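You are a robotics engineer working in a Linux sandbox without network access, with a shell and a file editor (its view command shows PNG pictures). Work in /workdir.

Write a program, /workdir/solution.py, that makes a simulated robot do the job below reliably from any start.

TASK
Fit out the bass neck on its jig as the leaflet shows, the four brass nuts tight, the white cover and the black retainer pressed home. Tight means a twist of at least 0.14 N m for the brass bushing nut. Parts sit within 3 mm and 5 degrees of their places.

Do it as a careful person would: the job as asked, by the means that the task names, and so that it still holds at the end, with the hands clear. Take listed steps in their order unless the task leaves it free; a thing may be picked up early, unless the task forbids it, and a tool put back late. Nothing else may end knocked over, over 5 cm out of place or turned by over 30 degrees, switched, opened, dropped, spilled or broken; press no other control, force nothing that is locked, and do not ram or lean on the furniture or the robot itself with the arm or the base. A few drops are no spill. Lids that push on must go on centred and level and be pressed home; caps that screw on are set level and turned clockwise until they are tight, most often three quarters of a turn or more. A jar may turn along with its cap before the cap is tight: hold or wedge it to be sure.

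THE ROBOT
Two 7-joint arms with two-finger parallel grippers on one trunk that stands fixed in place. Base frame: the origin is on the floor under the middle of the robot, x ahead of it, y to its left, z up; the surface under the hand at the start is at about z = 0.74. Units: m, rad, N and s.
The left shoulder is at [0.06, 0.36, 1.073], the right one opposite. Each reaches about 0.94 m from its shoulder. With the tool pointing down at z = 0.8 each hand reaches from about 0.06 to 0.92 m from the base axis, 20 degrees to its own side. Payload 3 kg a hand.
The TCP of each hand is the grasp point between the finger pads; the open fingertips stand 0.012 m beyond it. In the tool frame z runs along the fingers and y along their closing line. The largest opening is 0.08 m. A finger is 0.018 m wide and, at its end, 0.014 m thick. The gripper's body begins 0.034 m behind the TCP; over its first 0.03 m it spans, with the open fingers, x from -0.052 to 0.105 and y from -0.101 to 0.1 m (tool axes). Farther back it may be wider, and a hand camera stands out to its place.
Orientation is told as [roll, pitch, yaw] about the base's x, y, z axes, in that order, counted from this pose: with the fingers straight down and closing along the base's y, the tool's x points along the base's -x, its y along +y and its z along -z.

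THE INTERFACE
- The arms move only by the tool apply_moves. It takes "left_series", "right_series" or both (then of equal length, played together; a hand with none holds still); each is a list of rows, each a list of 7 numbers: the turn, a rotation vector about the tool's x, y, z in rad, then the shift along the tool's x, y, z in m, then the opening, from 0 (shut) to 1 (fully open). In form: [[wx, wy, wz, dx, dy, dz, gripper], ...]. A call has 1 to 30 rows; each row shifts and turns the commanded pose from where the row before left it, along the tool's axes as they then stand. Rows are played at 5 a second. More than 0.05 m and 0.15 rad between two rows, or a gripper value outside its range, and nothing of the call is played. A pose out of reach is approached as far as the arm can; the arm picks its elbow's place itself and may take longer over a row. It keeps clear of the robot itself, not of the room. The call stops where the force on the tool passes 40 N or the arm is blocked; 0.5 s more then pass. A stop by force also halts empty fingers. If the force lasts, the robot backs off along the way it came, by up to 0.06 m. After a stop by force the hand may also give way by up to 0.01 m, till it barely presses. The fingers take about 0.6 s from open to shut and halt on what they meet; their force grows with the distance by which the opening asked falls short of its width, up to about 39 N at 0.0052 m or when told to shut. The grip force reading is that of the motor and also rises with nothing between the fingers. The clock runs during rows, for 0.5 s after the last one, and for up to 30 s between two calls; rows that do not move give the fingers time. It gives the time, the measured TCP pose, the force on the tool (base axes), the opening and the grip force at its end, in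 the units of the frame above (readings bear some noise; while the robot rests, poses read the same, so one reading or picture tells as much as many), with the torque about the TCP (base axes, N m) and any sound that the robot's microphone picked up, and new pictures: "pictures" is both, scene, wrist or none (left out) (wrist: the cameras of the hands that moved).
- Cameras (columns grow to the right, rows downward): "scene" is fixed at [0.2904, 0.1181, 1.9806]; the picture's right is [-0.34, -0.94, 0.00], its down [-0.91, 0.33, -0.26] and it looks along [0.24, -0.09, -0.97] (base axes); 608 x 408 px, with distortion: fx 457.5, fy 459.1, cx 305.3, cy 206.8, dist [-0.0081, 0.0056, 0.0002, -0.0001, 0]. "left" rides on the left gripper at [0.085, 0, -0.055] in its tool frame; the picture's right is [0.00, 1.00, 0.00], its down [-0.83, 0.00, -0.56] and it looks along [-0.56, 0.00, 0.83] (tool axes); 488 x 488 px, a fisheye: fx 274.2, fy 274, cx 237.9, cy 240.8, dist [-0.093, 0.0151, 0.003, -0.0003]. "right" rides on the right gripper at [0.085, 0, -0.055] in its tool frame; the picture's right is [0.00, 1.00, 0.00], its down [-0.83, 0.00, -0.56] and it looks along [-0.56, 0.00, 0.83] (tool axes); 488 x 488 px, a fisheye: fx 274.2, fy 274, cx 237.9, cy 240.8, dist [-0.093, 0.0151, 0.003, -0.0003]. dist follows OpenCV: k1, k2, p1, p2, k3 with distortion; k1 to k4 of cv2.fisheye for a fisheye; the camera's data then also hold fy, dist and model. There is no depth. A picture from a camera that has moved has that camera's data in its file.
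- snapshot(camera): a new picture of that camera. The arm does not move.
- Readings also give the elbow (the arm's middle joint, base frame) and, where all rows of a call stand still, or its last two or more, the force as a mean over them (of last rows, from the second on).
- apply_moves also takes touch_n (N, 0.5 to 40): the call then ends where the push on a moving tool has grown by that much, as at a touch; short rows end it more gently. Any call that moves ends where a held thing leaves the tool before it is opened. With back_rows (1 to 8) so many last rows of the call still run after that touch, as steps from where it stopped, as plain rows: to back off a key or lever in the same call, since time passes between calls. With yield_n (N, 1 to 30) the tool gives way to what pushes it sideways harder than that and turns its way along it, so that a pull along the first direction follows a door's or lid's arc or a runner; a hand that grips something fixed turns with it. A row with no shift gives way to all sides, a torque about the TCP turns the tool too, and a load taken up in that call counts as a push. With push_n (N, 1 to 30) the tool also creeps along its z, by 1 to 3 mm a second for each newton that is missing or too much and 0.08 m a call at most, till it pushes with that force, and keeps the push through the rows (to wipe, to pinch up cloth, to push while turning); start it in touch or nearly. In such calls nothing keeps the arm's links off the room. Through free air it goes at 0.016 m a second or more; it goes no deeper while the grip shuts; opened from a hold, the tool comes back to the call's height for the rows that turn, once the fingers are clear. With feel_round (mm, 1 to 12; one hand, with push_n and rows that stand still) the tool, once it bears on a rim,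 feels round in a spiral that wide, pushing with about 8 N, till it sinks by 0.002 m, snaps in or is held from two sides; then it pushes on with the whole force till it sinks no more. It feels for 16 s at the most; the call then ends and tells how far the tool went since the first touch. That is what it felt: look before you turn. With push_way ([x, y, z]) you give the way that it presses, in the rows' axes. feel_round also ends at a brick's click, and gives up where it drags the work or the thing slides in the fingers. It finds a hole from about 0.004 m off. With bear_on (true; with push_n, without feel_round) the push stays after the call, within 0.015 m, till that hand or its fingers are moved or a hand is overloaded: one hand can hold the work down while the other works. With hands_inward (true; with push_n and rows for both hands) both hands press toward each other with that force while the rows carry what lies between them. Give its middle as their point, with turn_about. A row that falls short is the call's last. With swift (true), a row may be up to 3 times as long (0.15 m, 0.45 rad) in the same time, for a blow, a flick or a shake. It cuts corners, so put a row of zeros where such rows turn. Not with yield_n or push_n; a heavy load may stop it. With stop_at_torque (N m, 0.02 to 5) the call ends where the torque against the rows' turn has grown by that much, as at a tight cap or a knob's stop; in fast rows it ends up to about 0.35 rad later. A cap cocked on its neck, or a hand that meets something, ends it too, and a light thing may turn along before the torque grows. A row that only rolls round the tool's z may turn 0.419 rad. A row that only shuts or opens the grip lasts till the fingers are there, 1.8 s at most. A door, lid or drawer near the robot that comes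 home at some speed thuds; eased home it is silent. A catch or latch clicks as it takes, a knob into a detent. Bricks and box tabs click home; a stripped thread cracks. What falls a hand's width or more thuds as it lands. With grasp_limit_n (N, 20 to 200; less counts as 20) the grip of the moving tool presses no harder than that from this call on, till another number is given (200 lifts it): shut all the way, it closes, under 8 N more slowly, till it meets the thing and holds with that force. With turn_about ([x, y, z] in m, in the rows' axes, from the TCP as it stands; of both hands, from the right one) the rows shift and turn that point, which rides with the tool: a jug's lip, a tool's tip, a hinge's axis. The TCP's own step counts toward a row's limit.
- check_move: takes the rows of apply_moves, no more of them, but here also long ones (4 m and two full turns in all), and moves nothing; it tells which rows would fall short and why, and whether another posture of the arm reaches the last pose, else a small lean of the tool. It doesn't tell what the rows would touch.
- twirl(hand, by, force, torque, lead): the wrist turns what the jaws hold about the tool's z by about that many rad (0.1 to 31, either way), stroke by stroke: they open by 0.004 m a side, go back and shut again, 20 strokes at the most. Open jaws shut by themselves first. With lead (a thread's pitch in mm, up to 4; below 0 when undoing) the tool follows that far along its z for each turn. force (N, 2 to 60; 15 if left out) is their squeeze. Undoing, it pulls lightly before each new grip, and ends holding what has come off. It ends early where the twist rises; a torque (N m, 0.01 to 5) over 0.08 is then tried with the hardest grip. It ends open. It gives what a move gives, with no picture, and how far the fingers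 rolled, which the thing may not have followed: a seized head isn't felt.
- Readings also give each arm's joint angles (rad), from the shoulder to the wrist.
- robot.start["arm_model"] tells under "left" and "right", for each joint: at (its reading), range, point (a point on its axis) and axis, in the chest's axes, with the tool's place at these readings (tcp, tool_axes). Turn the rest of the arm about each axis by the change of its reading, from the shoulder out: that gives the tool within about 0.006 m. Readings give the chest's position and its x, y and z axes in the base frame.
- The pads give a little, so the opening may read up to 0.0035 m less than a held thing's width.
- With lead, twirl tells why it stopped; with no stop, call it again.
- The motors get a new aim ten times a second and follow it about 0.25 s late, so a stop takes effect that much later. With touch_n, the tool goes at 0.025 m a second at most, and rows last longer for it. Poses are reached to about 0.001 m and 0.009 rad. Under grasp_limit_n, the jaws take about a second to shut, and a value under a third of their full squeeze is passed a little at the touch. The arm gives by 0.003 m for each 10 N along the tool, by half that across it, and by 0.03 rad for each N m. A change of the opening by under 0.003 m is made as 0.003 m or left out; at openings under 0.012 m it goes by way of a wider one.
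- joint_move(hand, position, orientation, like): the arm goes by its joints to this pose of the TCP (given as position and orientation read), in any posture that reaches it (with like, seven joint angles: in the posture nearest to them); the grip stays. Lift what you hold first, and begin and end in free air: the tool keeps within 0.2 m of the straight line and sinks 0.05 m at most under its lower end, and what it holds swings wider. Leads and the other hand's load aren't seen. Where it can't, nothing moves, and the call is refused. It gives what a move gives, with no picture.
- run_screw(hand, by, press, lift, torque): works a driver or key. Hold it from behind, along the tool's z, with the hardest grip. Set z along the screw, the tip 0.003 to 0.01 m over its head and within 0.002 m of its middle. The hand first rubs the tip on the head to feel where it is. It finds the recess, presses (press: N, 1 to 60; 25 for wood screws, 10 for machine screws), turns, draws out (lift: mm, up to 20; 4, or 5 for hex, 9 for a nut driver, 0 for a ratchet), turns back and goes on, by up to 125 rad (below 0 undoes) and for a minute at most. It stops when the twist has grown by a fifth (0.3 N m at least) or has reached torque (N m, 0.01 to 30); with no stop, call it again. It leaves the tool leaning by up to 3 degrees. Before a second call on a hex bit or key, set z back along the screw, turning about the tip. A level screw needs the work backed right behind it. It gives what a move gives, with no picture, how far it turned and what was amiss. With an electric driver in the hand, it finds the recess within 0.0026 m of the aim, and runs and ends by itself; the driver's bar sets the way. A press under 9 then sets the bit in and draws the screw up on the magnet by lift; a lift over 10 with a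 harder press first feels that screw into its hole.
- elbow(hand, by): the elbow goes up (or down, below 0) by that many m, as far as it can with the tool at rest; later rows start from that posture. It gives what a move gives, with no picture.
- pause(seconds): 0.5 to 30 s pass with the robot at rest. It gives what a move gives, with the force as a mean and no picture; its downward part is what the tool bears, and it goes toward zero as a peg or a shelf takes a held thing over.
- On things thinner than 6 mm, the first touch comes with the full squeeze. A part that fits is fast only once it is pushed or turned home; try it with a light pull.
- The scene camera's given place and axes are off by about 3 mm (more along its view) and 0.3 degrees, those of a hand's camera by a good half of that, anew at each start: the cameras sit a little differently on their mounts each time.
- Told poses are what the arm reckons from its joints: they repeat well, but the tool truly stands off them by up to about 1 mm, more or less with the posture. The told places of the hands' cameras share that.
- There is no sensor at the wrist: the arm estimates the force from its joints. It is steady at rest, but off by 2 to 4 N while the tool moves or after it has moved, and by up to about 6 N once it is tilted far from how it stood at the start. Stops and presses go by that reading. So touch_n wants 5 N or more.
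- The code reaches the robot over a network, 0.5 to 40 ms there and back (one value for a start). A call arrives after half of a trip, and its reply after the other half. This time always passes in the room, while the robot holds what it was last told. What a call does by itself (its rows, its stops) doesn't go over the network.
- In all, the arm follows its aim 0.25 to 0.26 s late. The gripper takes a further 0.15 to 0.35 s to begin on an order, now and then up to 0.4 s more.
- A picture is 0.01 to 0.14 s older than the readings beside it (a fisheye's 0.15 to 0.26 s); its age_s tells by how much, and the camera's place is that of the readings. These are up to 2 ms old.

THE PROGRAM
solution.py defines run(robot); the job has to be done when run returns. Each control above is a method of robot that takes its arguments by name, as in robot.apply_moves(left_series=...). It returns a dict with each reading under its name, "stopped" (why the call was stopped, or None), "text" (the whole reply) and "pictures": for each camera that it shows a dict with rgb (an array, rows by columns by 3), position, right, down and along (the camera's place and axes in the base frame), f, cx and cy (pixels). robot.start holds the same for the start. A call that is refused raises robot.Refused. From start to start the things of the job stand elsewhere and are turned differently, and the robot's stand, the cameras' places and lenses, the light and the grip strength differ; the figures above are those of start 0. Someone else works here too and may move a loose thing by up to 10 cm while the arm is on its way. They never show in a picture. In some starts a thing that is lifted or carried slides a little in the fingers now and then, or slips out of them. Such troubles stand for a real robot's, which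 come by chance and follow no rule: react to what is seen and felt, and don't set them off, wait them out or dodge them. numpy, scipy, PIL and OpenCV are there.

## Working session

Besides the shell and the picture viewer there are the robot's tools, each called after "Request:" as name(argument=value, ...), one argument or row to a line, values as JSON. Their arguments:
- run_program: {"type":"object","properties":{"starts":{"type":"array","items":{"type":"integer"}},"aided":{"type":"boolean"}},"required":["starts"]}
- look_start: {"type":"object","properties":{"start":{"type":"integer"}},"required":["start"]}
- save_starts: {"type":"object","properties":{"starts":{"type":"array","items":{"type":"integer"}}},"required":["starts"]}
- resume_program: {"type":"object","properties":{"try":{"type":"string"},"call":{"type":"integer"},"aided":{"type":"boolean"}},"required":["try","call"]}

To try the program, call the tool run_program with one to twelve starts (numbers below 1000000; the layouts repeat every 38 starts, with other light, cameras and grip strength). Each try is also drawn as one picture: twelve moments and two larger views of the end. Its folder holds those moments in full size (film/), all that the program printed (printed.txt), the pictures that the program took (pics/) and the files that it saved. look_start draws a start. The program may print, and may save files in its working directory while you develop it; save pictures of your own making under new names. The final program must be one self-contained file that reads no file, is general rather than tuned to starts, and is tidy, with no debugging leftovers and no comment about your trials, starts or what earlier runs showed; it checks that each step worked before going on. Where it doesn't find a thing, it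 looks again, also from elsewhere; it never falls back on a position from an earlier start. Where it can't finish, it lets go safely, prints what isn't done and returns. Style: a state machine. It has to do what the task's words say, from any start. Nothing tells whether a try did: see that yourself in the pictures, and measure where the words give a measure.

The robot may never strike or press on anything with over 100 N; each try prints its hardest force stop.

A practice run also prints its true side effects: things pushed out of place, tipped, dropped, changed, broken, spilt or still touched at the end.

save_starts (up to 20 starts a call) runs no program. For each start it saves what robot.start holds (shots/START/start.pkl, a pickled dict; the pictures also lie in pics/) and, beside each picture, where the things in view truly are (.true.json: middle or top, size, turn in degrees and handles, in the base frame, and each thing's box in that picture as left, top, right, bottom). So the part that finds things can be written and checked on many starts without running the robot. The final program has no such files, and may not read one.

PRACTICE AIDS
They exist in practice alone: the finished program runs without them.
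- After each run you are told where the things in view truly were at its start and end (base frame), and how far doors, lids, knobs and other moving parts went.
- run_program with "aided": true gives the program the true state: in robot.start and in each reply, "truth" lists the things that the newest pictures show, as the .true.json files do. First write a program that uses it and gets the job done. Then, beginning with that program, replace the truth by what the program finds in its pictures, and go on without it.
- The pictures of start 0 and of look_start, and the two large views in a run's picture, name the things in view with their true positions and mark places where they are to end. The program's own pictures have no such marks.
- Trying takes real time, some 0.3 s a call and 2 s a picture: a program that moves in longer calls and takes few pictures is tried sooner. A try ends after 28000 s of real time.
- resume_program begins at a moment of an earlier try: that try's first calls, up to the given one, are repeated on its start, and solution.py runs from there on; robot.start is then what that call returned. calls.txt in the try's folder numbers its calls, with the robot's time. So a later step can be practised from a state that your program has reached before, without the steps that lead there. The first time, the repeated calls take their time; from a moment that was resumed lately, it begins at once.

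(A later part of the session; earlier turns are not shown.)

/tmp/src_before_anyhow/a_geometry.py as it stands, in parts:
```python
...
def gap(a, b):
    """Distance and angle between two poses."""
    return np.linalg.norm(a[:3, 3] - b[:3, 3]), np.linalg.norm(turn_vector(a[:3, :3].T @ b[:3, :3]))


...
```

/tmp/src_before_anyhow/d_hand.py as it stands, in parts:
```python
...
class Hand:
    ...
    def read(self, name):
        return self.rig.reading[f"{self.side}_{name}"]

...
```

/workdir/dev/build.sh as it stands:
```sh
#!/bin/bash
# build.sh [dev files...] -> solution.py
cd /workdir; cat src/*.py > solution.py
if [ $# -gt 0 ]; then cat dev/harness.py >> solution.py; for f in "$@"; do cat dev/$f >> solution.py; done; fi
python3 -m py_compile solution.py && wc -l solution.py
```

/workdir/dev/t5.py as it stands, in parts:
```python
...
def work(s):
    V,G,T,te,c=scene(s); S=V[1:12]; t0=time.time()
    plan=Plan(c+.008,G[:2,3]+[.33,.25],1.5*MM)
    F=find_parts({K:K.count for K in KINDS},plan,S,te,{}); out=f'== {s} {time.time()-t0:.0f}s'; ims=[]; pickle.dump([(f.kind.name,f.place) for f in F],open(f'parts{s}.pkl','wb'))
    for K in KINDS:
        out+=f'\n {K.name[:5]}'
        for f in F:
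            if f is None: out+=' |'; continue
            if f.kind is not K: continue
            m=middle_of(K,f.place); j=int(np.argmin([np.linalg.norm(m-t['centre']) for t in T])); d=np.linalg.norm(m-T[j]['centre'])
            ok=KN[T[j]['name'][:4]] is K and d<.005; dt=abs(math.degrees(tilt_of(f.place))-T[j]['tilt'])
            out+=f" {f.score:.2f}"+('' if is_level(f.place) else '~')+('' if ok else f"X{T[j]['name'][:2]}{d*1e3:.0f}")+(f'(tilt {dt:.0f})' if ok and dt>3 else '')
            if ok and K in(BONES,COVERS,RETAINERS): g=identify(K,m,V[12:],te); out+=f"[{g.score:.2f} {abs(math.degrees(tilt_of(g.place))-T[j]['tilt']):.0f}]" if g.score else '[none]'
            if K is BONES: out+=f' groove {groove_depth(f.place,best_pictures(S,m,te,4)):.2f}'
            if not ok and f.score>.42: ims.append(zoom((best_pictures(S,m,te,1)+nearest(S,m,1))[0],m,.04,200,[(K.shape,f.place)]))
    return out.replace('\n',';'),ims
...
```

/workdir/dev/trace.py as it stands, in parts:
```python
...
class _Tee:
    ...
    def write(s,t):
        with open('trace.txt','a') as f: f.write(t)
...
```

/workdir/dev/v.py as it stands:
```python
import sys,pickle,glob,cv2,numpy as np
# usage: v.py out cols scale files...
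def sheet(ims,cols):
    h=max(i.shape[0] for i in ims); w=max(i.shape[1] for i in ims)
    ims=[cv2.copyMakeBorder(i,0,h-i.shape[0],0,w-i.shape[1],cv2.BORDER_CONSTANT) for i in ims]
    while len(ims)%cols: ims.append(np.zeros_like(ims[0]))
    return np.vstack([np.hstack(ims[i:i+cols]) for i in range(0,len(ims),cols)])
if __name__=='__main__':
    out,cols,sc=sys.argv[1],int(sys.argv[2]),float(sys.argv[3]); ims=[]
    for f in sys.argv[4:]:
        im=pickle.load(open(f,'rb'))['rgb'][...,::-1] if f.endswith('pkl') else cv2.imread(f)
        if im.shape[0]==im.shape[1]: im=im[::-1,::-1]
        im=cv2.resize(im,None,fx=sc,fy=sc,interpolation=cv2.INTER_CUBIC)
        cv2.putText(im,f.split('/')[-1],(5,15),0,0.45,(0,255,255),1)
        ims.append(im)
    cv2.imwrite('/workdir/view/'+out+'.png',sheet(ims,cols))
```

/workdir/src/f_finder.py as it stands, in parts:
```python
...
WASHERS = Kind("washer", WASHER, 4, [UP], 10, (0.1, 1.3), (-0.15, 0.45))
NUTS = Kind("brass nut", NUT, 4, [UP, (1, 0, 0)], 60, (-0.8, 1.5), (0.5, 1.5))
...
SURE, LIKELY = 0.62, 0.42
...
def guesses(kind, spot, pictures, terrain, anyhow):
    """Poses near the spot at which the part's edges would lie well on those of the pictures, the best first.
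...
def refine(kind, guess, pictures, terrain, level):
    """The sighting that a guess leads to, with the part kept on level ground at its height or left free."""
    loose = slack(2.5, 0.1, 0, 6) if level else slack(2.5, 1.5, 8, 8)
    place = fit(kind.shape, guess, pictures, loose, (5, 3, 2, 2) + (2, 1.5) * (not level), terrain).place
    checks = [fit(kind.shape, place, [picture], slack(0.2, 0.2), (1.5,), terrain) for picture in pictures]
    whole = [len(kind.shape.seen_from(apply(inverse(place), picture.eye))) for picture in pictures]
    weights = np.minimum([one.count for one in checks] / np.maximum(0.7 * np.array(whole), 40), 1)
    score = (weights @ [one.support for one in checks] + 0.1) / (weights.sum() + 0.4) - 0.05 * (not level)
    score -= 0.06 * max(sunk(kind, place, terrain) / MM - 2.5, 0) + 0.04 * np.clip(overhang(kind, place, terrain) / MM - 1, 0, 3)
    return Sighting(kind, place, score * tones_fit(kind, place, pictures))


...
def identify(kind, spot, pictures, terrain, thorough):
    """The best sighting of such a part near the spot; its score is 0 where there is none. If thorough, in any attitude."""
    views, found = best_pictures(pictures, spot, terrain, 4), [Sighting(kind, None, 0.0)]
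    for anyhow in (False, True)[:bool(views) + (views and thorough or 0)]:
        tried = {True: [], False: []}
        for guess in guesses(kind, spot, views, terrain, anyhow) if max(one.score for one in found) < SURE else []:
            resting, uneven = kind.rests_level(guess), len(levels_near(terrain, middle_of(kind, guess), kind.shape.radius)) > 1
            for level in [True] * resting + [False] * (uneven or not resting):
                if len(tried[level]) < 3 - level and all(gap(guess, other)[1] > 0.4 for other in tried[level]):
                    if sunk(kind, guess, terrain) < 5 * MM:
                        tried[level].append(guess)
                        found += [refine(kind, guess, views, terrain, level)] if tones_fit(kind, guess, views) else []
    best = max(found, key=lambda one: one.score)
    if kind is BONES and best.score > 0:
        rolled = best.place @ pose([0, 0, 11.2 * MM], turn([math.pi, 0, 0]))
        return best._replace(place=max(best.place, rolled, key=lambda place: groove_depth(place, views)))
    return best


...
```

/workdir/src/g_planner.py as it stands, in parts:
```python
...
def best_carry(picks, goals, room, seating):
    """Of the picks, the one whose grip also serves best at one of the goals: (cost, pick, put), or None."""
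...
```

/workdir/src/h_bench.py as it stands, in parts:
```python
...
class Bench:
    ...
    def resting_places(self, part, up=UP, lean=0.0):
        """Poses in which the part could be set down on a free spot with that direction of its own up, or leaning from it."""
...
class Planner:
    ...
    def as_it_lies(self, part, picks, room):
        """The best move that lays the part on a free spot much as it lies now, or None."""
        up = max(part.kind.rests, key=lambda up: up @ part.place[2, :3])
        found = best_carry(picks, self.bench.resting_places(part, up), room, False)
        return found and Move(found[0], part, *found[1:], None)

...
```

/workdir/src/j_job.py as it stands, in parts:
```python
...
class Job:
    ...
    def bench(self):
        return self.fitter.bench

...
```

```bash
cd /workdir && cat src/g_planner.py && cat dev/drop.py dev/trace.py dev/harness.py
```

```text
# ---------------------------------------------------------------- ways to hold a part

NECKS = Kind("neck", NECK, 1, [UP], 360, None, None)

# A pinch: the spot between the pads and their closing directions (degrees) in the part's frame, the width there, how
# far the fingertips may reach past the spot (mm), a penalty, and whether the part can be put in its seat that way.
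Pinch = collections.namedtuple("Pinch", "spot yaws width depths penalty fitting")
ALL_ROUND, ACROSS, ALONG = range(0, 360, 15), (90, 270), (0, 180)
PINCHES = {
    NECKS: [Pinch((x, 0, -2), ACROSS, 48, (4,), abs(x + 300) / 20, True) for x in (-300, -275, -325)],
    HEADS: [Pinch((0, 0, 26), ALL_ROUND, 13.7, (9, 5), 0, True), Pinch((0, 0, 8), ACROSS, 26, (6, 2), 1, False)]
    + [Pinch((0, y, 7), ALONG, 23.6, (4.5, 2), 1, False) for y in (-9, 9)],
    WASHERS: [Pinch((0, 0, 0.75), ALL_ROUND, 22.6, (3.75,), 0, True), Pinch((0, 0, 0.75), ALL_ROUND, 22.6, (0.75,), 2.5, True)],
    NUTS: [Pinch((0, 0, 4), range(0, 360, 60), 19, (2.5, 1.5, 0.5), 0, True),
           Pinch((0, 0, 4), range(15, 360, 30), 21.2, (2.5, 0.5), 0.8, True),
           Pinch((0, 0, 4), range(30, 360, 60), 21.9, (4, 2.5), 0.8, True)],
    BONES: [Pinch((x, 0, 8.5), ACROSS, 5, (2.2, 1), abs(x) / 15, True) for x in (0, -10, 10)]
    + [Pinch((0, 0, 9.6), ACROSS, 5, (0.9,), 1, True), Pinch((0, 0, 5.6), ALONG, 40, (4, 1.7, 0.5), 0.5, False)],
    RETAINERS: [Pinch((0, 0, 17), ALL_ROUND, 18.8, (4.5, 2.2), 0, True), Pinch((0, 0, 11.6), ALL_ROUND, 9, (2,), 0.3, False),
                Pinch((0, 0, 5), ALL_ROUND, 4.9, (2.5,), 0.8, False)],
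    COVERS: [Pinch((-10, 0, 8.25), ACROSS, 21.6, (3.2, 1.55), 0, True),
             Pinch((0.15, 0, 8.25), ALONG, 40.1, (4, 1.55), 0.3, False)],
}

# How a part is seated: how far above its final place it is let go (mm), how widely it is felt into place (mm), with what force.
Seating = collections.namedtuple("Seating", "release feel force")
SEATING = {NECKS: Seating(0, 0, 0), HEADS: Seating(0, 3, 8), WASHERS: Seating(3.5, 2, 6), NUTS: Seating(6.3, 0, 0),
           BONES: Seating(0, 2, 8), RETAINERS: Seating(0, 2, 15), COVERS: Seating(2, 2, 12)}

# How far a part may lean (rad) when it is set down, and still right itself.
SWAY = {HEADS: 0.34, WASHERS: 0.5, NUTS: 0.7, BONES: 0.22, RETAINERS: 0, COVERS: 0}

# A grip: the tool's pose in the part's frame, the width, a penalty, and whether it serves for seating.
Grip = collections.namedtuple("Grip", "tool width penalty fitting")


def opening_for(width):
    return width + 6 * MM if width < 45 * MM else 70 * MM


@functools.cache
def grips_of(kind):
    """Every grip in which only the pads meet the part."""
    grips = []
    for pinch in PINCHES[kind]:
        spot, width = np.array(pinch.spot) * MM, pinch.width * MM
        for yaw, pitch in itertools.product(pinch.yaws, range(0, 360, 5)):
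            axes = pointing(math.radians(yaw - 90), math.radians(pitch))
            points = (kind.shape.points - spot) @ axes / MM
            wide = np.abs(points[:, 1]) > pinch.width / 2 + 0.7
            for depth, side in itertools.product(pinch.depths, (0, -6, 6)):
                x, z = np.abs(points[:, 0] + side), points[:, 2] + 12 - depth
                if not (wide & (x < 10) & (z < 12.3) | (x < 21) & (z < -31)).any():
                    penalty = pinch.penalty + 0.15 * (pinch.depths[0] - depth) + 0.05 * abs(side)
                    grips.append(Grip(pose(spot - axes @ [side, 0, 12 - depth] * MM, axes), width, penalty, pinch.fitting))
    return grips


# ---------------------------------------------------------------- room for the hands

def skin(boxes, spacing):
    """Points over the faces of the boxes."""
    found = []
    for low, high in boxes:
        grid = np.stack(np.meshgrid(*(np.linspace(a, b, math.ceil((b - a) / spacing) + 1) for a, b in zip(low, high))), -1)
        found.append(grid[((grid == low) | (grid == high)).any(-1)])
    return np.vstack(found)


def swept_fingers(width, opening):
    """The boxes that the fingers pass through from one width to the other."""
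    both = np.array([finger_boxes(width), finger_boxes(opening)])
    return np.stack([both[:, :, 0].min(0), both[:, :, 1].max(0)], 1)


BODY_SKIN, NO_LOAD = skin(BODY_BOXES, 12 * MM), np.zeros((0, 3))


class Room:
    """Tells where the hand fits among the things of a terrain."""

    def __init__(self, terrain):
        self.terrain = terrain
        self.grown = functools.cache(lambda margin: terrain.grown(margin * MM))

    def headroom(self, margin, tools, points):
        """How far the lowest of the tool's points stays above things widened by the margin (mm), at each of the poses."""
        placed = points @ tools[:, :3, :3].transpose(0, 2, 1) + tools[:, None, :3, 3]
        return (placed[..., 2] - self.grown(margin).at(placed)).min(1)

    def crowding(self, tools, width):
        """How close the hand comes to things when it grips that width at these poses; infinite where it would hit them."""
        boxes, cost = swept_fingers(width, opening_for(width)), np.full(len(tools), np.inf)
        fingers, free = skin(boxes, 4 * MM), np.arange(len(tools))
        for margin, points, least in ((1, skin(boxes, 1), -0.2), (4, skin(BODY_BOXES, 1), 3), (1, fingers, -0.2), (4, BODY_SKIN, 3)):
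            free = free[self.headroom(margin, tools[free], points) > least * MM]
        opened = skin(finger_boxes(opening_for(width)), 4 * MM)
        cost[free] = sum(toll * (self.headroom(margin, tools[free], points) < least * MM)
                         for margin, points, least, toll in ((2, opened, -0.2, 1), (4, opened, -0.2, 0.5), (9, BODY_SKIN, 6, 1)))
        return cost

    def in_free_air(self, tools, opening, load=NO_LOAD):
        """By how much the hand and its load have more than enough height at these poses."""
        points = np.vstack([skin(finger_boxes(opening), 9 * MM), BODY_SKIN, load])
        return self.headroom(9, np.array(tools), points) - 12 * MM

    def route(self, hand, target, load):
        """Stations that take the hand over everything to the target: up, across and down."""
        routes = []
        for pull in (0, 0.06, 0.12, 0.2):
            corners = [hand.aim] + [hand.drawn_in(end, pull) for end in (hand.aim, target) if pull] + [target]
            way = np.array([one for a, b in itertools.pairwise(corners) for one in hand.between(a, b, hand.rows_needed(a, b, 0.07))])
            spare = self.in_free_air(way, max(hand.opening, hand.width), load)
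            height = max(way[spare < 0, 2, 3] - spare[spare < 0], default=0)
            way[:, 2, 3] = np.maximum(way[:, 2, 3], height)
            stations = [shifted(corner, UP * max(height - corner[2, 3], 0)) for corner in corners] + [target]
            legs = [gap(a, b) for a, b in itertools.pairwise([hand.aim] + stations)]
            length = sum(far for far, _ in legs) + (hand.spare_reach(way).min() < 3 * MM)
            routes.append((length, [station for station, leg in zip(stations, legs) if max(leg) > 0.5 * MM] or [target]))
            if length < gap(hand.aim, target)[0] + 0.15:
                break
        return min(routes, key=lambda route: route[0])[1]

    def viewpoints(self, hand, spot, distance, count):
        """The cost and the poses of so many clear views of the spot from different sides."""
        ranges, yaws, pitches = (1, 1.35, 1.7), np.radians(range(0, 360, 30)), (-0.2, 0.1, 0.35)
        choices = list(itertools.product(ranges, yaws, pitches))
        tools = np.array([camera_on(spot, distance * far, yaw, pitch) for far, yaw, pitch in choices])
        eyes = (tools @ CAMERA_SEAT)[:, :3, 3]
        around = spot + np.array([[0, 0, 0], [1, 1, 0], [1, -1, 0], [-1, 1, 0], [-1, -1, 0]]) * 8 * MM
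        around[:, 2] = np.maximum(around[:, 2], self.terrain.at(around))
        hidden = np.array([self.terrain.hides(around, eye).mean() for eye in eyes])
        turning = np.abs(hand.wrist(tools) - hand.wrist(hand.aim))
        cost = hand.strain(tools) + 5 * hidden + 0.1 * turning + [2 * (far - 1) - 1.5 * pitch for far, _, pitch in choices]
        cost[self.in_free_air(tools, 0.08) < 0] = np.inf
        total, chosen = 0, []
        for _ in range(count):
            best = cost.argmin()
            total += cost[best]
            chosen.append(tools[best])
            cost += 20 * np.maximum(unit(eyes - spot) @ unit(eyes[best] - spot) - 0.75, 0)
        return total, chosen


# ---------------------------------------------------------------- choosing hands and grips

Hold = collections.namedtuple("Hold", "cost hand grip place")

# The poses at which the right and the left hand meet, tip to tip, to pass a part on.
MEETING = {"right": pose([0.4, 0, 0.97], pointing(math.pi / 2, -math.pi / 2)),
           "left": pose([0.4, 0, 0.97], turn([-math.pi / 2, 0, 0]) @ pointing())}


def holds(hand, grips, places, room, shunned=()):
    """The grips in which the hand can have the part at one of the places, each with the best of them; the best first."""
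    found = []
    for width in sorted({grip.width for grip in grips}):
        alike = [grip for grip in grips if grip.width == width]
        tools = np.array(places)[None] @ np.array([grip.tool for grip in alike])[:, None]
        cost = hand.strain(tools) + 0.4 * (hand.side == "left")
        for tool in shunned:
            cost += 1.5 * ((tools[..., :3, :3] * tool[:3, :3]).sum((-1, -2)) > 2.85)
        possible = np.isfinite(cost) & (cost <= np.sort(cost, 1)[:, min(7, len(places) - 1), None])
        cost[~possible] = np.inf
        cost[possible] += room.crowding(tools[possible], width)
        found += [Hold(row.min() + grip.penalty, hand, grip, places[row.argmin()])
                  for grip, row in zip(alike, cost) if np.isfinite(row.min())]
    return sorted(found, key=lambda hold: hold.cost)


def best_carry(picks, goals, room, seating):
    """Of the picks, the one whose grip also serves best at one of the goals: (cost, pick, put), or None."""
    picks, best = [pick for pick in picks if pick.grip.fitting or not seating], None
    for first in range(0, len(picks), 60):
        if best and picks[first].cost > best[0]:
            break
        for hand in {pick.hand: None for pick in picks[first:first + 60]}:
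            batch = {id(pick.grip): pick for pick in picks[first:first + 60] if pick.hand is hand}
            for put in holds(hand, [pick.grip for pick in batch.values()], goals, room):
                pick = batch[id(put.grip)]
                cost = pick.cost + put.cost - put.grip.penalty
                best = (cost, pick, put) if not best or cost < best[0] else best
    return best


def fingers_clash(a, b, margin):
    """Whether two hands come within the margin (mm) of each other when they hold a part in these grips."""
    points = apply(inverse(a.tool) @ b.tool, skin([*swept_fingers(b.width, opening_for(b.width)), BODY_BOXES[0]], 3 * MM))
    boxes = [*swept_fingers(a.width, opening_for(a.width)), *BODY_BOXES]
    return any(((points > low - margin * MM) & (points < high + margin * MM)).all(1).any() for low, high in boxes)


def best_handover(picks, puts):
    """The pick and the put with the other hand whose grips lie best for passing the part on: (cost, pick, put), or None."""
    pairs = []
    for giver, taker in (("right", "left"), ("left", "right")):
        givers, takers = ([hold for hold in group if hold.hand.side == side][:1500] for group, side in ((picks, giver), (puts, taker)))
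        if givers and takers:
            facing = (inverse(MEETING[giver]) @ MEETING[taker])[:3, :3]
            wanted = np.array([(hold.grip.tool[:3, :3] @ facing).ravel() for hold in givers])
            off = np.arccos(np.clip((wanted @ np.array([hold.grip.tool[:3, :3].ravel() for hold in takers]).T - 1) / 2, -1, 1))
            cost = np.add.outer([hold.cost for hold in givers], [hold.cost for hold in takers]) + np.where(off < 0.85, off, np.inf)
            for i, j in zip(*np.unravel_index(np.argsort(cost, None)[:300], cost.shape)):
                pairs += [(cost[i, j], givers[i], takers[j])] if np.isfinite(cost[i, j]) else []
    pairs.sort(key=lambda pair: pair[0])
    found = (next(((cost + toll, a, b) for cost, a, b in pairs if not fingers_clash(a.grip, b.grip, margin)), None)
             for margin, toll in ((1.5, 0), (0.3, 1)))
    return min(filter(None, found), key=lambda pair: pair[0], default=None)


# ================= dev: practice of the recovery, parts are let go on purpose on their way =================
import random
DROPS={'machine head':2,'washer':2,'brass nut':2,'bone nut':1,'retainer':1,'cover':1,'neck':0}
SKIP_TIGHTEN=True
_rng=random.Random(); _dropped=collections.Counter(); _fresh=[False]
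_lift=Handler.lift
def _lift2(self,*a):
    _lift(self,*a); _fresh[0]=True
Handler.lift=_lift2
_carry=Handler.carry
def _carry2(self,target):
    load=self.load; name=load.part.kind.name; fresh,_fresh[0]=_fresh[0],False
    if fresh and _dropped[name]<DROPS.get(name,0) and gap(load.hand.aim,target)[0]>.06:
        _dropped[name]+=1; hand=load.hand
        st=Room(self.bench.terrain(load.part)).route(hand,target,apply(load.held,load.part.kind.shape.points[::3]))
        rows=[]
        for a,b in itertools.pairwise([hand.aim]+st): rows+=hand.rows(a,b,hand.rows_needed(a,b,.15))
        k=_rng.randint(1,len(rows)); w=float(np.clip((load.width+8*MM)/.08,0,1))
        if k>1: self.rig.play({hand:rows[:k-1]})
        self.rig.play({hand:[r[:6]+[w] for r in (rows[k-1:k+2]+[hand.row()]*3)[:3]]})
        hand.set_opening(0); hand.aim=hand.pose
        print(_now(),'DROPPED',name,'row',k,'of',len(rows),'at',(middle_of(load.part.kind,hand.pose@load.held)*1e3).round().tolist())
        self.check_hold(); raise Trouble('still there after the drop')
    return _carry(self,target)
Handler.carry=_carry2
if SKIP_TIGHTEN:
    def _tighten(self,seat): seat.fastened=True
    Fitter.tighten=_tighten
_step=Job.step
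def _step2(self):
    was=self.interrupted; _step(self)
    if self.state is State.STUCK and self.interrupted in KIND_OF and self.interrupted>State.NECK:
        K=KIND_OF[self.interrupted]; print(_now(),'GIVEN UP',K.name)
        self.bench.seats=[s for s in self.bench.seats if s.kind is not K or s.part]
        for s in self.bench.seats: s.fastened=s.fastened or s.kind is K
        self.free_hands(); self.state=State(self.interrupted+1)
Job.step=_step2
MOST_TROUBLES=7
def _truths(name):
    key={'wa':'he','ne':'ba','re':'ro','co':'tr'}.get(name[:2],name[:2])
    return [(np.round(np.array(t['centre'])*1e3).astype(int).tolist(),t['yaw'],t['tilt']) for t in _ROBOT.truth or [] if t['name'][:2]==key]
_rec=Job.recover
def _rec2(self):
    try: return _rec(self)
    finally:
        if self.interrupted in KIND_OF: print(_now(),' TRUTH',_truths(KIND_OF[self.interrupted].name))
Job.recover=_rec2


# ================= dev trace =================
_FITS=[]
_fit=fit
def fit(shape,guess,pictures,*a,**k):
    r=_fit(shape,guess,pictures,*a,**k); _FITS.append((shape,guess,r)); return r
def _now(): return f"[{_ROBOT.n} t={_ROBOT.t:.0f}]"
def _lean(T): return round(math.degrees(math.acos(np.clip(-T[2,2],-1,1))))
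def _wrap(cls,name,after):
    f=getattr(cls,name)
    def g(self,*a,**k):
        _FITS.clear()
        try: r=f(self,*a,**k)
        except Trouble as e:
            try: after(self,a,e)
            except Exception: pass
            raise
        try: after(self,a,r)
        except Exception: traceback.print_exc()
        return r
    setattr(cls,name,g)
def _f(i=-1,only=None):
    F=[x for x in _FITS if only is None or x[0] is only]
    if not F: return '-'
    s,g,r=F[i] if i is not None else max(F,key=lambda x:x[2].support); return f"{mmdeg(step_between(g,r.place))} s={r.support:.2f} n={r.count}"
def _tr(part):
    if not _ROBOT.truth: return ''
    t=min(_ROBOT.truth,key=lambda t:np.linalg.norm(np.array(t['centre'])-part.middle)+(t['name'][:2]!={'wa':'he','ne':'ba','re':'ro','co':'tr'}.get(part.kind.name[:2],part.kind.name[:2])))
    return f" TRUE {t['centre']} {t['yaw']} {t['tilt']}"
_wrap(Handler,'make_sure_of',lambda s,a,r:print(_now(),' sure',a[0].kind.name,_f()))
_wrap(Handler,'grasp',lambda s,a,r:print(_now(),' grasp w',a[0].width,'want',round(a[2].width,4),'miss',None if isinstance(r,Trouble) else ((r.held@a[2].tool)[:3,3]*1e3).round(2).tolist()))
def _inhand(s,a,r):
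    i=[k for k,x in enumerate(_FITS) if x[2].place is s.held][0]; H=_FITS[0][1]; K=s.part.kind
    print(_now(),' inhand',((middle_of(K,s.held)-middle_of(K,H))*1e3).round(1).tolist(),np.degrees(step_between(H,s.held)[3:]).round(1).tolist(),f"s={_FITS[i][2].support:.2f}/{_FITS[0][2].support:.2f} n={_FITS[i][2].count}",'SLID' if i>=len(_FITS)//18 else '',s.hand.width)
_wrap(Load,'correct',_inhand)
_wrap(Scout,'anchor',lambda s,a,r:_FITS and print(_now(),' anchor',_f()))
_wrap(Fitter,'insert',lambda s,a,r:print(_now(),' insert',r,'off',mmdeg(step_between(a[1],s.load.hand.pose@s.load.held))))
def _seen(s,a,r):
    K=a[0].kind; b=max(_FITS,key=lambda x:x[2].support)[2]; pl=r.place if r else b.place; T=inverse(s.bench.place_of(a[0]))@pl
    V=best_pictures(a[1],pl[:3,3],s.bench.terrain(a[0].part),3); t=tones_on(K,pl,V) if V else np.zeros((0,3))
    print(_now(),' seen_in',K.name,f'{len(V)}/{len(a[1])}',bool(r),f's={b.support:.2f} n={b.count}','tones',np.median(t,0).astype(float).round(2).tolist() if len(t) else None,'off',((middle_of(K,T)-K.shape.middle)*1e3).round(1).tolist(),_tr(r) if r else '')
_wrap(Scout,'seen_in',_seen)
_wrap(Hand,'unwind',lambda s,a,r:print(_now(),' UNWIND',s.side,s.read('joint angles')))
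_wrap(Fitter,'sight_neck',lambda s,a,r:print(_now(),' neck',_f(None),'to goal',mmdeg(step_between(s.bench.place_of(s.bench.seats[4]),s.bench.neck.place))))
_wrap(Fitter,'seat_neck',lambda s,a,r:print(_now(),' neck end',_f(None),'to goal',mmdeg(step_between(s.bench.place_of(s.bench.seats[4]),s.bench.neck.place))))
_wrap(Scout,'examine',lambda s,a,r:print(_now(),' examine',a[0].kind.name,fmt(a[0].place),'->',[fmt(p.place) for p in s.bench.loose[-1:] if p.kind is a[0].kind and np.linalg.norm(p.middle-a[0].middle)<.03]))
_wrap(Scout,'search_near',lambda s,a,r:print(_now(),' search_near',a[0].round(3),'missing',{k.name:n for k,n in s.bench.missing().items()}))
_find_parts=find_parts
def find_parts(*a):
    t=time.process_time(); r=_find_parts(*a); print(_now(),f' found in {time.process_time()-t:.0f}s',[(x.kind.name[:4],(middle_of(x.kind,x.place)*1e3).round().tolist(),round(x.score,2),round(math.degrees(tilt_of(x.place)))) for x in r]); return r
_push=Hand.push_down
def _push_down(self,force,rows,**k):
    a=self.pose; _push(self,force,rows,**k)
    print(_now(),' push',force,k,'went',((self.pose-a)[:3,3]*1e3).round(2).tolist(),'z',round(self.pose[2,3]*1e3,1),'F',self.read('force'),[l[:90] for l in self.rig.reading['text'].split('\n') if l.startswith(('heard','stopped'))])
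Hand.push_down=_push_down
_stroke=Fitter.stroke
def _stroke2(hand,end,height):
    w,j,n=hand.width,hand.read('joint angles')[6],_ROBOT.n; r=_stroke(hand,end,height)
    print(_now(),f"  stroke h={height*1e3:.1f} z={hand.pose[2,3]*1e3:.1f} w {w}->{hand.width} j {j}->{hand.read('joint angles')[6]} calls {_ROBOT.n-n} T={hand.read('torque')[2]} F={hand.read('force')}",r); return r
Fitter.stroke=staticmethod(_stroke2)
_make=Job.make
def _make2(self,m):
    if isinstance(m,Drag): print(_now(),f"DRAG {m.part.kind.name} {m.hand.side} {m.cost:.1f} lean {_lean(m.tool)} by {(m.shift*1e3).round()}")
    elif m: print(_now(),f"MOVE {m.part.kind.name} {(m.part.middle*1e3).round().tolist()} {'seat' if m.seat else 'spot'} {m.pick.hand.side}>{m.put.hand.side} cost {m.cost:.1f} lean {_lean(m.pick.place@m.pick.grip.tool)},{_lean(m.put.place@m.put.grip.tool)} w{m.pick.grip.width*1e3:.0f} p{m.pick.grip.penalty:.1f}")
    return _make(self,m)
Job.make=_make2
class _Tee:
    def __init__(s,o): s.o=o
    def write(s,t):
        with open('trace.txt','a') as f: f.write(t)
    def flush(s): pass
STOP_AT=None; CAP=4200
def run(robot):
    global _ROBOT
    out=sys.stdout; sys.stdout=_Tee(out); t0=time.time()
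    _ROBOT=robot=Proxy(robot); job=None
    try:
        job=(find_state(robot) if robot.start.get('t',0)>1 else None) or Job(robot)
        if robot.start.get('t',0)>1: job.fitter.rig.reading=robot.start
        last=job.state
        while job.state not in (State.DONE,State.STUCK) and job.state.name!=STOP_AT and time.time()-t0<CAP:
            job.step()
            if job.state is not last or job.state is State.NUTS:
                checkpoint(job,job.fitter.rig,job.state.name); print(_now(),'STATE',job.state.name,f'real {time.time()-t0:.0f}'); last=job.state
        if job.state in (State.DONE,State.STUCK): job.finish()
        else: checkpoint(job,job.fitter.rig,'CAP')
    except Exception: traceback.print_exc(file=sys.stdout); print('CRASH',traceback.format_exc()[-600:],file=out)
    finally: sys.stdout=out
    print(job and job.state.name, job and {k.name:v for k,v in job.troubles.items() if v}, _now(), f'real {time.time()-t0:.0f}')


# ================= dev harness =================
import pickle, os, sys, time, io, traceback, json
class Proxy:
    def __init__(s, robot, n=0):
        s._r = robot; s.Refused = robot.Refused; s.start = robot.start; s.n = n; s.truth = robot.start.get('truth'); s.verbose = False; s.t = robot.start.get('t', 0)
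    def __getattr__(s, name):
        f = getattr(s._r, name)
        def call(**k):
            r = f(**k); s.n += 1
            if r.get('truth'): s.truth = r['truth']
            s.t = r.get('t', s.t)
            with open('log.txt', 'a') as o:
                kk = {a: (b if not a.endswith('series') else f'{len(b)} rows sum {np.sum(b, 0)[:6].round(4).tolist()} g={b[-1][6]:.3f}') for a, b in k.items() if a != 'pictures'}
                side = 'left' if ('left_series' in k or k.get('hand') == 'left') else 'right'
                extra = ' '.join(f"{x}={r[side + '_' + x]}" for x in ('position', 'orientation', 'force', 'torque', 'width', 'grasp_force', 'joint angles') if side + '_' + x in r)
                notes = ' | '.join(l for l in r['text'].split('\n') if not l.startswith(('left_', 'right_', 'chest', 't:', 'truth')) and 'joints allow' not in l)
                o.write(f"{s.n} t={s.t} {name} {kk} -> stop={r.get('stopped')} {extra} :: {notes[:400]}\n")
            return r
        return call
_look = Hand.look
def _saving_look(self, *a, **k):
    p = _look(self, *a, **k); d = dict(p.__dict__); d['rgb'] = p.rgb.astype(np.uint8)
    d = {x: y for x, y in d.items() if x in ('rgb', 'focal', 'centre', 'bend', 'told', 'place', 'tool', 'width', 'tint')}
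    d['truth'] = self.rig.robot.truth; d['side'] = self.side
    pickle.dump(d, open(f'p{self.rig.robot.n:04d}_{self.side}.pkl', 'wb')); p.n = self.rig.robot.n
    return p
Hand.look = _saving_look
def fmt(T): return f"{(T[:3,3]*1e3).round(2).tolist()} {np.degrees(turn_vector(T)).round(2).tolist()}"
def mmdeg(s): return f"{(s[:3]*1e3).round(2).tolist()} {np.degrees(s[3:]).round(2).tolist()}"
_G = globals()
class _P(pickle.Pickler):
    def persistent_id(s, o):
        if isinstance(o, Proxy): return ('robot', None)
        if isinstance(o, State): return ('state', o.name)
        if isinstance(o, type) and _G.get(o.__name__) is o and o.__module__ == _G['__name__']: return ('g', o.__name__)
        if type(o).__module__ == _G['__name__'] and type(o).__name__ in ('Shape', 'Kind'):
            for k, v in _G.items():
                if v is o and k.isupper(): return ('g', k)
def save_state(obj, robot, tag=''):
    with open(f'state_{robot.n:04d}_{tag}.pkl', 'wb') as f: _P(f).dump((robot.n, obj))
def load_state(path, robot):
    class U(pickle.Unpickler):
        def persistent_load(s, p): return robot if p[0] == 'robot' else State[p[1]] if p[0] == 'state' else _G[p[1]]
    n, obj = U(open(path, 'rb')).load(); robot.n = n
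    return obj
def true_pose(t):
    c = np.array(t['centre']); y = math.radians(t['yaw']); n = t['name']
    if n == 'machine head': T = pose(c, yaw=y + math.pi / 2) @ pose([-.023, 0, -.027])
    elif n == 'bass neck': T = pose(c, yaw=y) @ pose([.2935, 0, .001])
    else: T = pose(c, yaw=y + (math.pi / 2 if 'bone' in n else 0)) @ pose([0, 0, -{'headstock washer': .00075, 'bone string nut': .0056, 'brass bushing nut': .004, 'truss rod cover': .005, 'round string retainer': .01}[n]])
    return T
def find_state(robot):
    import glob
    best = None; k = json.loads(state_key(robot.start))
    for f in sorted(glob.glob('/workdir/runs/*/state_*.pkl'), key=os.path.getmtime, reverse=True):
        m = f[:-4] + '.key'
        if not os.path.exists(m): continue
        q = json.loads(open(m).read()); d = abs(q[0] - k[0]) / 1000 + np.abs(np.array(q[1:]) - np.array(k[1:])).max()
        if best is None or d < best[0] - 1e-9: best = (d, f)
    print('resume', k, best)
    if best and best[0] < .004: return load_state(best[1], robot)
def state_key(r): return json.dumps([r.get('t'), r.get('right_position'), r.get('left_position')])
def checkpoint(obj, rig, tag):
    r = rig.reading = rig.robot.pause(seconds=0.5); save_state(obj, rig.robot, tag)
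    open(f'state_{rig.robot.n:04d}_{tag}.key', 'w').write(state_key(r))
```

```bash
cd /workdir && python3 - <<'E'
import re
def sub(f,a,b):
    s=open(f).read(); assert s.count(a)==1,(f,a,s.count(a)); open(f,'w').write(s.replace(a,b))
sub('src/f_finder.py','''    for anyhow in (False, True)[:bool(views) + (views and thorough or 0)]:
        tried = {True: [], False: []}
        for guess in guesses(kind, spot, views, terrain, anyhow) if max(one.score for one in found) < SURE else []:
''','''    for anyhow in (False, True) if thorough else (False,):
        if not views or max(one.score for one in found) > SURE:
            break
        tried = {True: [], False: []}
        for guess in guesses(kind, spot, views, terrain, anyhow):
''')
sub('src/f_finder.py','''    score = (weights @ [one.support for one in checks] + 0.1) / (weights.sum() + 0.4) - 0.05 * (not level)
''','''    score = (weights @ [one.support for one in checks] + 0.1) / (weights.sum() + 0.4)
    score -= 0 if level else 0.11 if kind is WASHERS else 0.05
''')
sub('src/g_planner.py','WASHERS: 0.5, NUTS: 0.7','WASHERS: 1.1, NUTS: 0.7')
sub('src/h_bench.py','''        """The best move that lays the part on a free spot much as it lies now, or None."""
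        up = max(part.kind.rests, key=lambda up: up @ part.place[2, :3])
        found = best_carry(picks, self.bench.resting_places(part, up), room, False)
''','''        """The best move that lays the part on a free spot, shifted or turned but on the same side as now, or None."""
        up = max(part.kind.rests, key=lambda up: up @ part.place[2, :3])
        places = [place for place in self.bench.resting_places(part, up) if (np.array(gap(place, part.place)) > (0.06, 0.7)).any()]
        found = best_carry(picks, places, room, False)
''')
sub('dev/t5.py','plan,S,te,{})','plan,S,te,{},0)')
sub('dev/t5.py','g=identify(K,m,V[12:],te)','g=identify(K,m,V[12:],te,True)')
E
dev/build.sh trace.py drop.py; cat dev/t4.py | head -40; cat dev/t7.sh; cat dev/p2.py
```

```text
2576 solution.py
from lib import *
from t3 import tp
import time
np.set_printoptions(linewidth=250,suppress=True)
KN={'mach':HEADS,'head':WASHERS,'bras':NUTS,'bone':BONES,'trus':COVERS,'roun':RETAINERS}
def scene(s):
    V,G,T=data(s); N,B,Lf,tb=pickle.load(open(f'/workdir/dev/st{s}.pkl','rb'))
    te=Terrain(); te.add(JIG_BASE,G,WOOD); te.add(PLATE,G,PAINT); te.add(CRADLE,G); te.add(BOARD,B,WOOD); te.add(NECK,N); te.add(LEAFLET,Lf)
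    return V,G,[t for t in T if t['name'][:4] in KN],te,tb[0]
if __name__=='__main__':
  for s in STARTS:
    V,G,T,te,c=scene(s); t0=time.time()
    plan=Plan(c+.004,G[:2,3]+[.33,.25],1.5*MM)
    A=odd_spots(plan,V[1:12],te); t1=time.time(); Rr=round_spots(plan,V[1:12],te); t2=time.time()
    out=[]
    for t in T:
        d=[np.linalg.norm(a-t['centre'][:2]) for a in A]; i=int(np.argmin(d)); out.append(f"{t['name'][:2]}{i}:{d[i]*1e3:.0f}")
        if t['name'][:4]=='roun': d=[np.linalg.norm(a-t['centre'][:2]) for a in Rr]; i=int(np.argmin(d)); out.append(f"R{i}:{d[i]*1e3:.0f}")
    print(s,len(A),len(Rr),round(t1-t0,1),round(t2-t1,1),' '.join(out))
(python3 t7.py 022_start33,022_start18,021_start24 > /tmp/a.txt 2>&1 &  python3 t7.py 022_start15,022_start31 > /tmp/b.txt 2>&1; wait; cat /tmp/a.txt /tmp/b.txt | sed "s/board \[0.0, 0.0, 0.0\]//; s/missing {}//; s/start//; s/tilt //g; s/'//g" | cut -c1-200)
"""a dropped part in every rest attitude: is there a way to the seat?"""
from p1 import *
def prepared(s,K):
    b=bench_of(s); order=[HEADS,NECKS,WASHERS,NUTS,BONES,RETAINERS,COVERS]
    for seat in b.seats:
        if order.index(seat.kind)<order.index(K) or (seat.kind is K and len(b.open_seats(K))>1):
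            p=b.neck if seat.kind is NECKS else b.lying(seat.kind)[0]
            if p in b.loose: b.loose.remove(p)
            p.place=b.place_of(seat); seat.part=p
    return b
def trial(a):
    s,name,ri,yaw,at=a; K=KN[name]; b=prepared(s,K); p=b.lying(K)[0]; up=K.rests[ri]
    b.loose=[q for q in b.loose if q is p or np.linalg.norm(q.middle[:2]-b.jig[:2,3]-at)>.06]
    def rest(T,up):
        ax=turn_onto(T[:3,:3]@up,UP)@T[:3,:3]; m=middle_of(K,T)
        return pose([*(m-ax@K.shape.middle)[:2],TABLE-(K.shape.corners@ax[2]).min()],ax)
    ax=turn(UP*math.radians(yaw))@turn_onto(up,UP); p.place=rest(pose(np.r_[b.jig[:2,3]+at,0]-ax@K.shape.middle,ax),up)
    rig=Rig(FakeRobot); P=Planner(rig.hands,b); out=[]; t0=time.time()
    for _ in range(4):
        m=P.next_move([p],b.open_seats(K)[0])
        if not m: out.append('**NONE**'); break
        out.append(tell(m)[4:])
        if isinstance(m,Drag): p.place=shifted(p.place,m.shift)
        elif m.seat: break
        else: p.place=rest(m.put.place,max(K.rests,key=lambda up:up@m.put.place[2,:3]))
    else: out.append('**LOOP**')
    return f"{name[:4]} r{ri} y{yaw}: "+';'.join(out)+f' {time.time()-t0:.0f}s'
if __name__=='__main__':
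    import multiprocessing as mp
    cv2.setNumThreads(1); names=[k.name for k in KINDS if k.name[:2] in sys.argv[1].split(',')]
    J=[(24,n,ri,yaw,(-.14,-.15)) for n in names for ri in range(len(KN[n].rests)) for yaw in ((0,90,180,270) if abs(KN[n].rests[ri][2])<.99 or n=='cover' else (0,))]
    with mp.Pool(2) as p:
        for r in p.imap(trial,J): print(r,flush=True)
```

```bash
cd /workdir/dev && head -20 lib.py; (time python3 p2.py ma,wa,br,bo,re,co) 2>&1 | cut -c1-220
```

```text
"""loads the src parts into one namespace for offline work"""
import sys,glob,pickle,os
sys.path.insert(0,'/workdir/dev')
for _f in sorted(glob.glob('/workdir/src/*.py')): exec(compile(open(_f).read(),_f,'exec'))
from v import sheet
def ori2R(o): return Rotation.from_euler('xyz',o).as_matrix()@FINGERS_DOWN
def P(f,mount=None):
    import re
    d=pickle.load(open(f,'rb'))
    if 'told' in d:
        p=Picture.__new__(Picture); p.__dict__.update(d); p.rgb=p.rgb.astype(np.float32)
        p.tool=p.told@inverse(CAMERA_SEAT)
        if mount is not None: p.place=p.told@mount
    else:
        p=Picture(d,0.08,np.eye(4) if mount is None else mount,np.zeros(3),None); p.truth=d.get('truth')
    p.name=f
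    return p
def PP(g,mount=None): return [P(f,mount) for f in sorted(glob.glob('/workdir/runs/'+g))]
def gam(im,g=0.6): return (255*(np.clip(im,0,255)/255.)**g).astype(np.uint8)
def zoom(p,at,half,n=400,things=(),g=.7,terrain=None):
mach r0 y0:  r 0.2 1s
mach r1 y0: >spot r 3.2[22,61,w14,p0.6]; r 0.1 8s
mach r1 y90: >spot r 3.4[22,61,w14,p0.6]; r 0.1 7s
mach r1 y180: >spot l 4.0[22,61,w14,p0.6]; r 0.0 7s
mach r1 y270:  machine head left 0.4 lean 0 by [ 12. -21.   0.];>spot r 3.3[22,61,w14,p0.6]; r 0.1 19s
mach r2 y0: >spot l 4.0[22,61,w14,p0.6]; r 0.1 6s
mach r2 y90: >spot r 3.3[22,61,w14,p0.6]; r 0.0 7s
mach r2 y180: >spot r 3.2[22,61,w14,p0.6]; r 0.0 6s
mach r2 y270:  machine head left 0.4 lean 0 by [ 12. -21.   0.];>spot r 3.4[22,61,w14,p0.6]; r 0.0 18s
mach r3 y0: >spot r 3.2[21,61,w14,p0.6]; r 0.1 2s
mach r3 y90: >spot r 3.2[21,61,w14,p0.6]; r 0.1 2s
mach r3 y180: >spot r 3.3[21,61,w14,p0.6]; r 0.1 2s
mach r3 y270: >spot l 4.0[21,61,w14,p0.6]; r 0.1 2s
mach r4 y0:  l>r 2.2[3,0,w26,p1.0] 1s
mach r4 y90:  r>l 2.8[3,0,w26,p1.0] 1s
mach r4 y180:  r>l 2.2[3,0,w26,p1.0] 1s
mach r4 y270:  l>r 2.1[3,0,w26,p1.0] 1s
cove r0 y0:  l 0.9 0s
cove r0 y90: >spot r 0.1; l 0.9 1s
cove r0 y180:  l 0.9 0s
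cove r0 y270:  l 0.8 0s
cove r1 y0:  r>l 1.1[0,0,w40,p0.7] 0s
cove r1 y90:  r>l 1.2[0,0,w40,p0.7] 0s
cove r1 y180: >spot l>r 1.2[0,0,w40,p0.7]; l 0.9 1s
cove r1 y270:  r>l 1.1[0,0,w40,p0.7] 0s
cove r2 y0: >spot r 1.2[1,30,w40,p0.3]; l 0.9 1s
cove r2 y90: >spot r 1.2[26,5,w40,p0.3]; l 0.9 1s
cove r2 y180: >spot r 1.2[26,5,w40,p0.3]; l 0.9 1s
cove r2 y270: >spot r 1.2[26,5,w40,p0.3]; l 0.9 1s
cove r3 y0: >spot r 1.2[6,25,w40,p0.3]; l 0.9 1s
cove r3 y90: >spot r 1.2[26,5,w40,p0.3]; l 0.9 1s
cove r3 y180: >spot r 1.2[26,5,w40,p0.3]; l 0.9 1s
cove r3 y270: >spot r 1.2[26,5,w40,p0.3]; l 0.9 1s
bone r0 y0:  l 0.9 0s
bone r1 y0: >spot r 0.9[0,0,w40,p0.8]; r>l 3.8[45,0,w40,p1.3] 3s
bone r1 y90:  r>l 4.0[45,0,w40,p1.3] 1s
bone r1 y180: >spot r 0.9[0,0,w40,p0.8]; l>r 4.4[45,15,w40,p1.3] 3s
bone r1 y270: >spot r 0.9[0,0,w40,p0.8]; r>l 3.8[45,0,w40,p1.3] 3s
bras r0 y0:  r 0.0 1s
bras r1 y0:  r 3.3[30,60,w22,p0.8] 16s
bras r1 y90:  r 3.3[30,60,w22,p0.8] 16s
bras r1 y180:  r 3.3[30,60,w22,p0.8] 15s
bras r1 y270:  r 3.3[30,60,w22,p0.8] 15s
wash r0 y0:  r 2.5[0,0,w23,p2.5] 0s
reta r0 y0:  r 0.0 1s
reta r1 y0:  l>r 1.7[0,0,w9,p0.3] 5s
reta r2 y0:  r 1.9[28,35,w19,p0.0] 0s
reta r2 y90:  r 2.5[28,35,w19,p0.6] 0s
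reta r2 y180:  r 1.7[28,35,w19,p0.0] 0s
reta r2 y270:  r 1.7[28,35,w19,p0.0] 0s

real	1m31.921s
user	2m27.367s
sys	0m29.532s
```

```bash
cd /workdir/dev && (time timeout 570 python3 t5.py) 2>&1 | sed 's/; /;/g' | cut -c1-260
```

```text
== 2 21s;machi 0.67 0.66 0.66 0.62;cover 0.78[0.73 0];bone  0.71[0.77 0] groove 0.12;brass 0.72 0.69 0.73 0.67~;washe 0.69 0.65 0.70 0.66;retai 0.57[0.46 0]
== 9 19s;machi 0.74 0.63 0.65 0.71;cover 0.80[0.72 0];bone  0.76~[0.76 0] groove 0.43;brass 0.79 0.82 0.76 0.77;washe 0.73 0.73 0.74 0.76;retai 0.64[0.58 1]
== 10 21s;machi 0.72 0.69 0.64 0.68;cover 0.76[0.68 0];bone  0.86[0.82 0] groove 0.29;brass 0.76 0.72 0.74 0.75;washe 0.66 0.68 0.71 0.69;retai 0.53[0.55 6]
== 12 20s;machi 0.66 0.66 0.63 0.64;cover 0.72[0.75 0];bone  0.79[0.80 0] groove 0.18;brass 0.66 0.68 0.68 0.65;washe 0.67 0.65 0.67 0.68;retai 0.61~[0.55 1]
== 15 21s;machi 0.70 0.67 0.66 0.69;cover 0.69~[0.68 0];bone  0.81[0.79 0] groove 0.18;brass 0.75 0.71 0.74 0.76;washe 0.73 0.67 0.74 0.70;retai 0.59[0.54 0]
== 18 27s;machi 0.63 0.61 0.60 0.56;cover 0.68[0.68 0];bone  0.63~[0.64 1] groove 0.10;brass 0.63 0.61 0.57 0.51;washe 0.66 0.61 0.59 0.58;retai 0.65[0.66 0]
== 19 31s;machi 0.68 0.63 0.67 0.59;cover 0.63[0.65 0];bone  0.64[0.75 0] groove 0.12;brass 0.70 0.59 0.59 0.56;washe 0.63 0.64 0.69 0.57;retai 0.50[0.53 0]
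== 20 29s;machi 0.69 0.62 0.64 0.62;cover 0.74[0.75 0];bone  0.78[0.79 0] groove 0.16;brass 0.72 0.73 0.69 0.69;washe 0.68 0.65 0.72 0.66;retai 0.55~[0.53 2]
== 21 21s;machi 0.68 0.64 0.67 0.71;cover 0.75[0.81 0];bone  0.83[0.78 0] groove 0.28;brass 0.76 0.70 0.78 0.73;washe 0.68 0.68 0.73 0.68;retai 0.65[0.65 0]
== 24 20s;machi 0.65 0.70 0.65 0.62;cover 0.76[0.73 0];bone  0.77[0.77 0] groove 0.28;brass 0.74 0.68 0.67 0.66;washe 0.66 0.66 0.69 0.67;retai 0.64[0.67 0]
== 25 30s;machi 0.63 0.64 0.62 0.54;cover 0.76~[0.71 0];bone  0.73[0.75 0] groove 0.12;brass 0.61 0.61 0.60 0.59;washe 0.62 0.62 0.68 0.65;retai 0.57[0.58 0]
== 32 22s;machi 0.68 0.67 0.71 0.70;cover 0.75[0.76 0];bone  0.74[0.80 0] groove 0.18;brass 0.74 0.69~ 0.74 0.77;washe 0.72 0.68 0.76 0.69;retai 0.57[0.59 0]

real	2m35.666s
user	5m3.659s
sys	0m1.800s
```

```bash
cd /workdir && dev/build.sh trace.py drop.py && cat dev/tt.sh dev/lg.sh
```

```text
2576 solution.py
#!/bin/bash
# tt.sh run first last [exclude-regex] : compact trace
awk -v a=$2 -v b=$3 '{ if (match($0,/^\[[0-9]+/)) n=substr($0,2,RLENGTH-1)+0; if (n>=a && n<=b) print }' /workdir/runs/$1/trace.txt | grep -vE "${4:-XXXX}" | sed -E 's/np.float64\(([^)]*)\)/\1/g; s/([0-9]\.[0-9]{2})[0-9]{5,}/\1/g; s/\.0([],])/\1/g; s/, / /g; s/machine head/MH/g; s/ t=[0-9]+//; s/brass nut/nut/g; s/stopped in row [0-9]+ \([a-z]+ hand\): //; s/  +/ /g' | cut -c1-${5:-170}
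#!/bin/bash
# lg.sh run first last
awk -v a=$2 -v b=$3 '$1>=a && $1<=b' /workdir/runs/$1/log.txt | sed -E "s/apply_moves \{'//; s/_series': '/ /; s/ rows sum//; s/position=/p=/; s/orientation=/o=/; s/ grasp_force=/ gf=/; s/stop=None //; s/stop=stopped in row ([0-9]+) \(\w+ hand\): (.{24})[^=]*p=/STOP\1 \2 p=/; s/stops so far[^|]*\|?//; s/stopped in row.*//; s/, / /g; s/'push_way': \[[^]]*\]//; s/torque=/T=/; s/force=/F=/; s/width=/w=/; s/joint angles=/j=/" | cut -c1-${4:-300}
```

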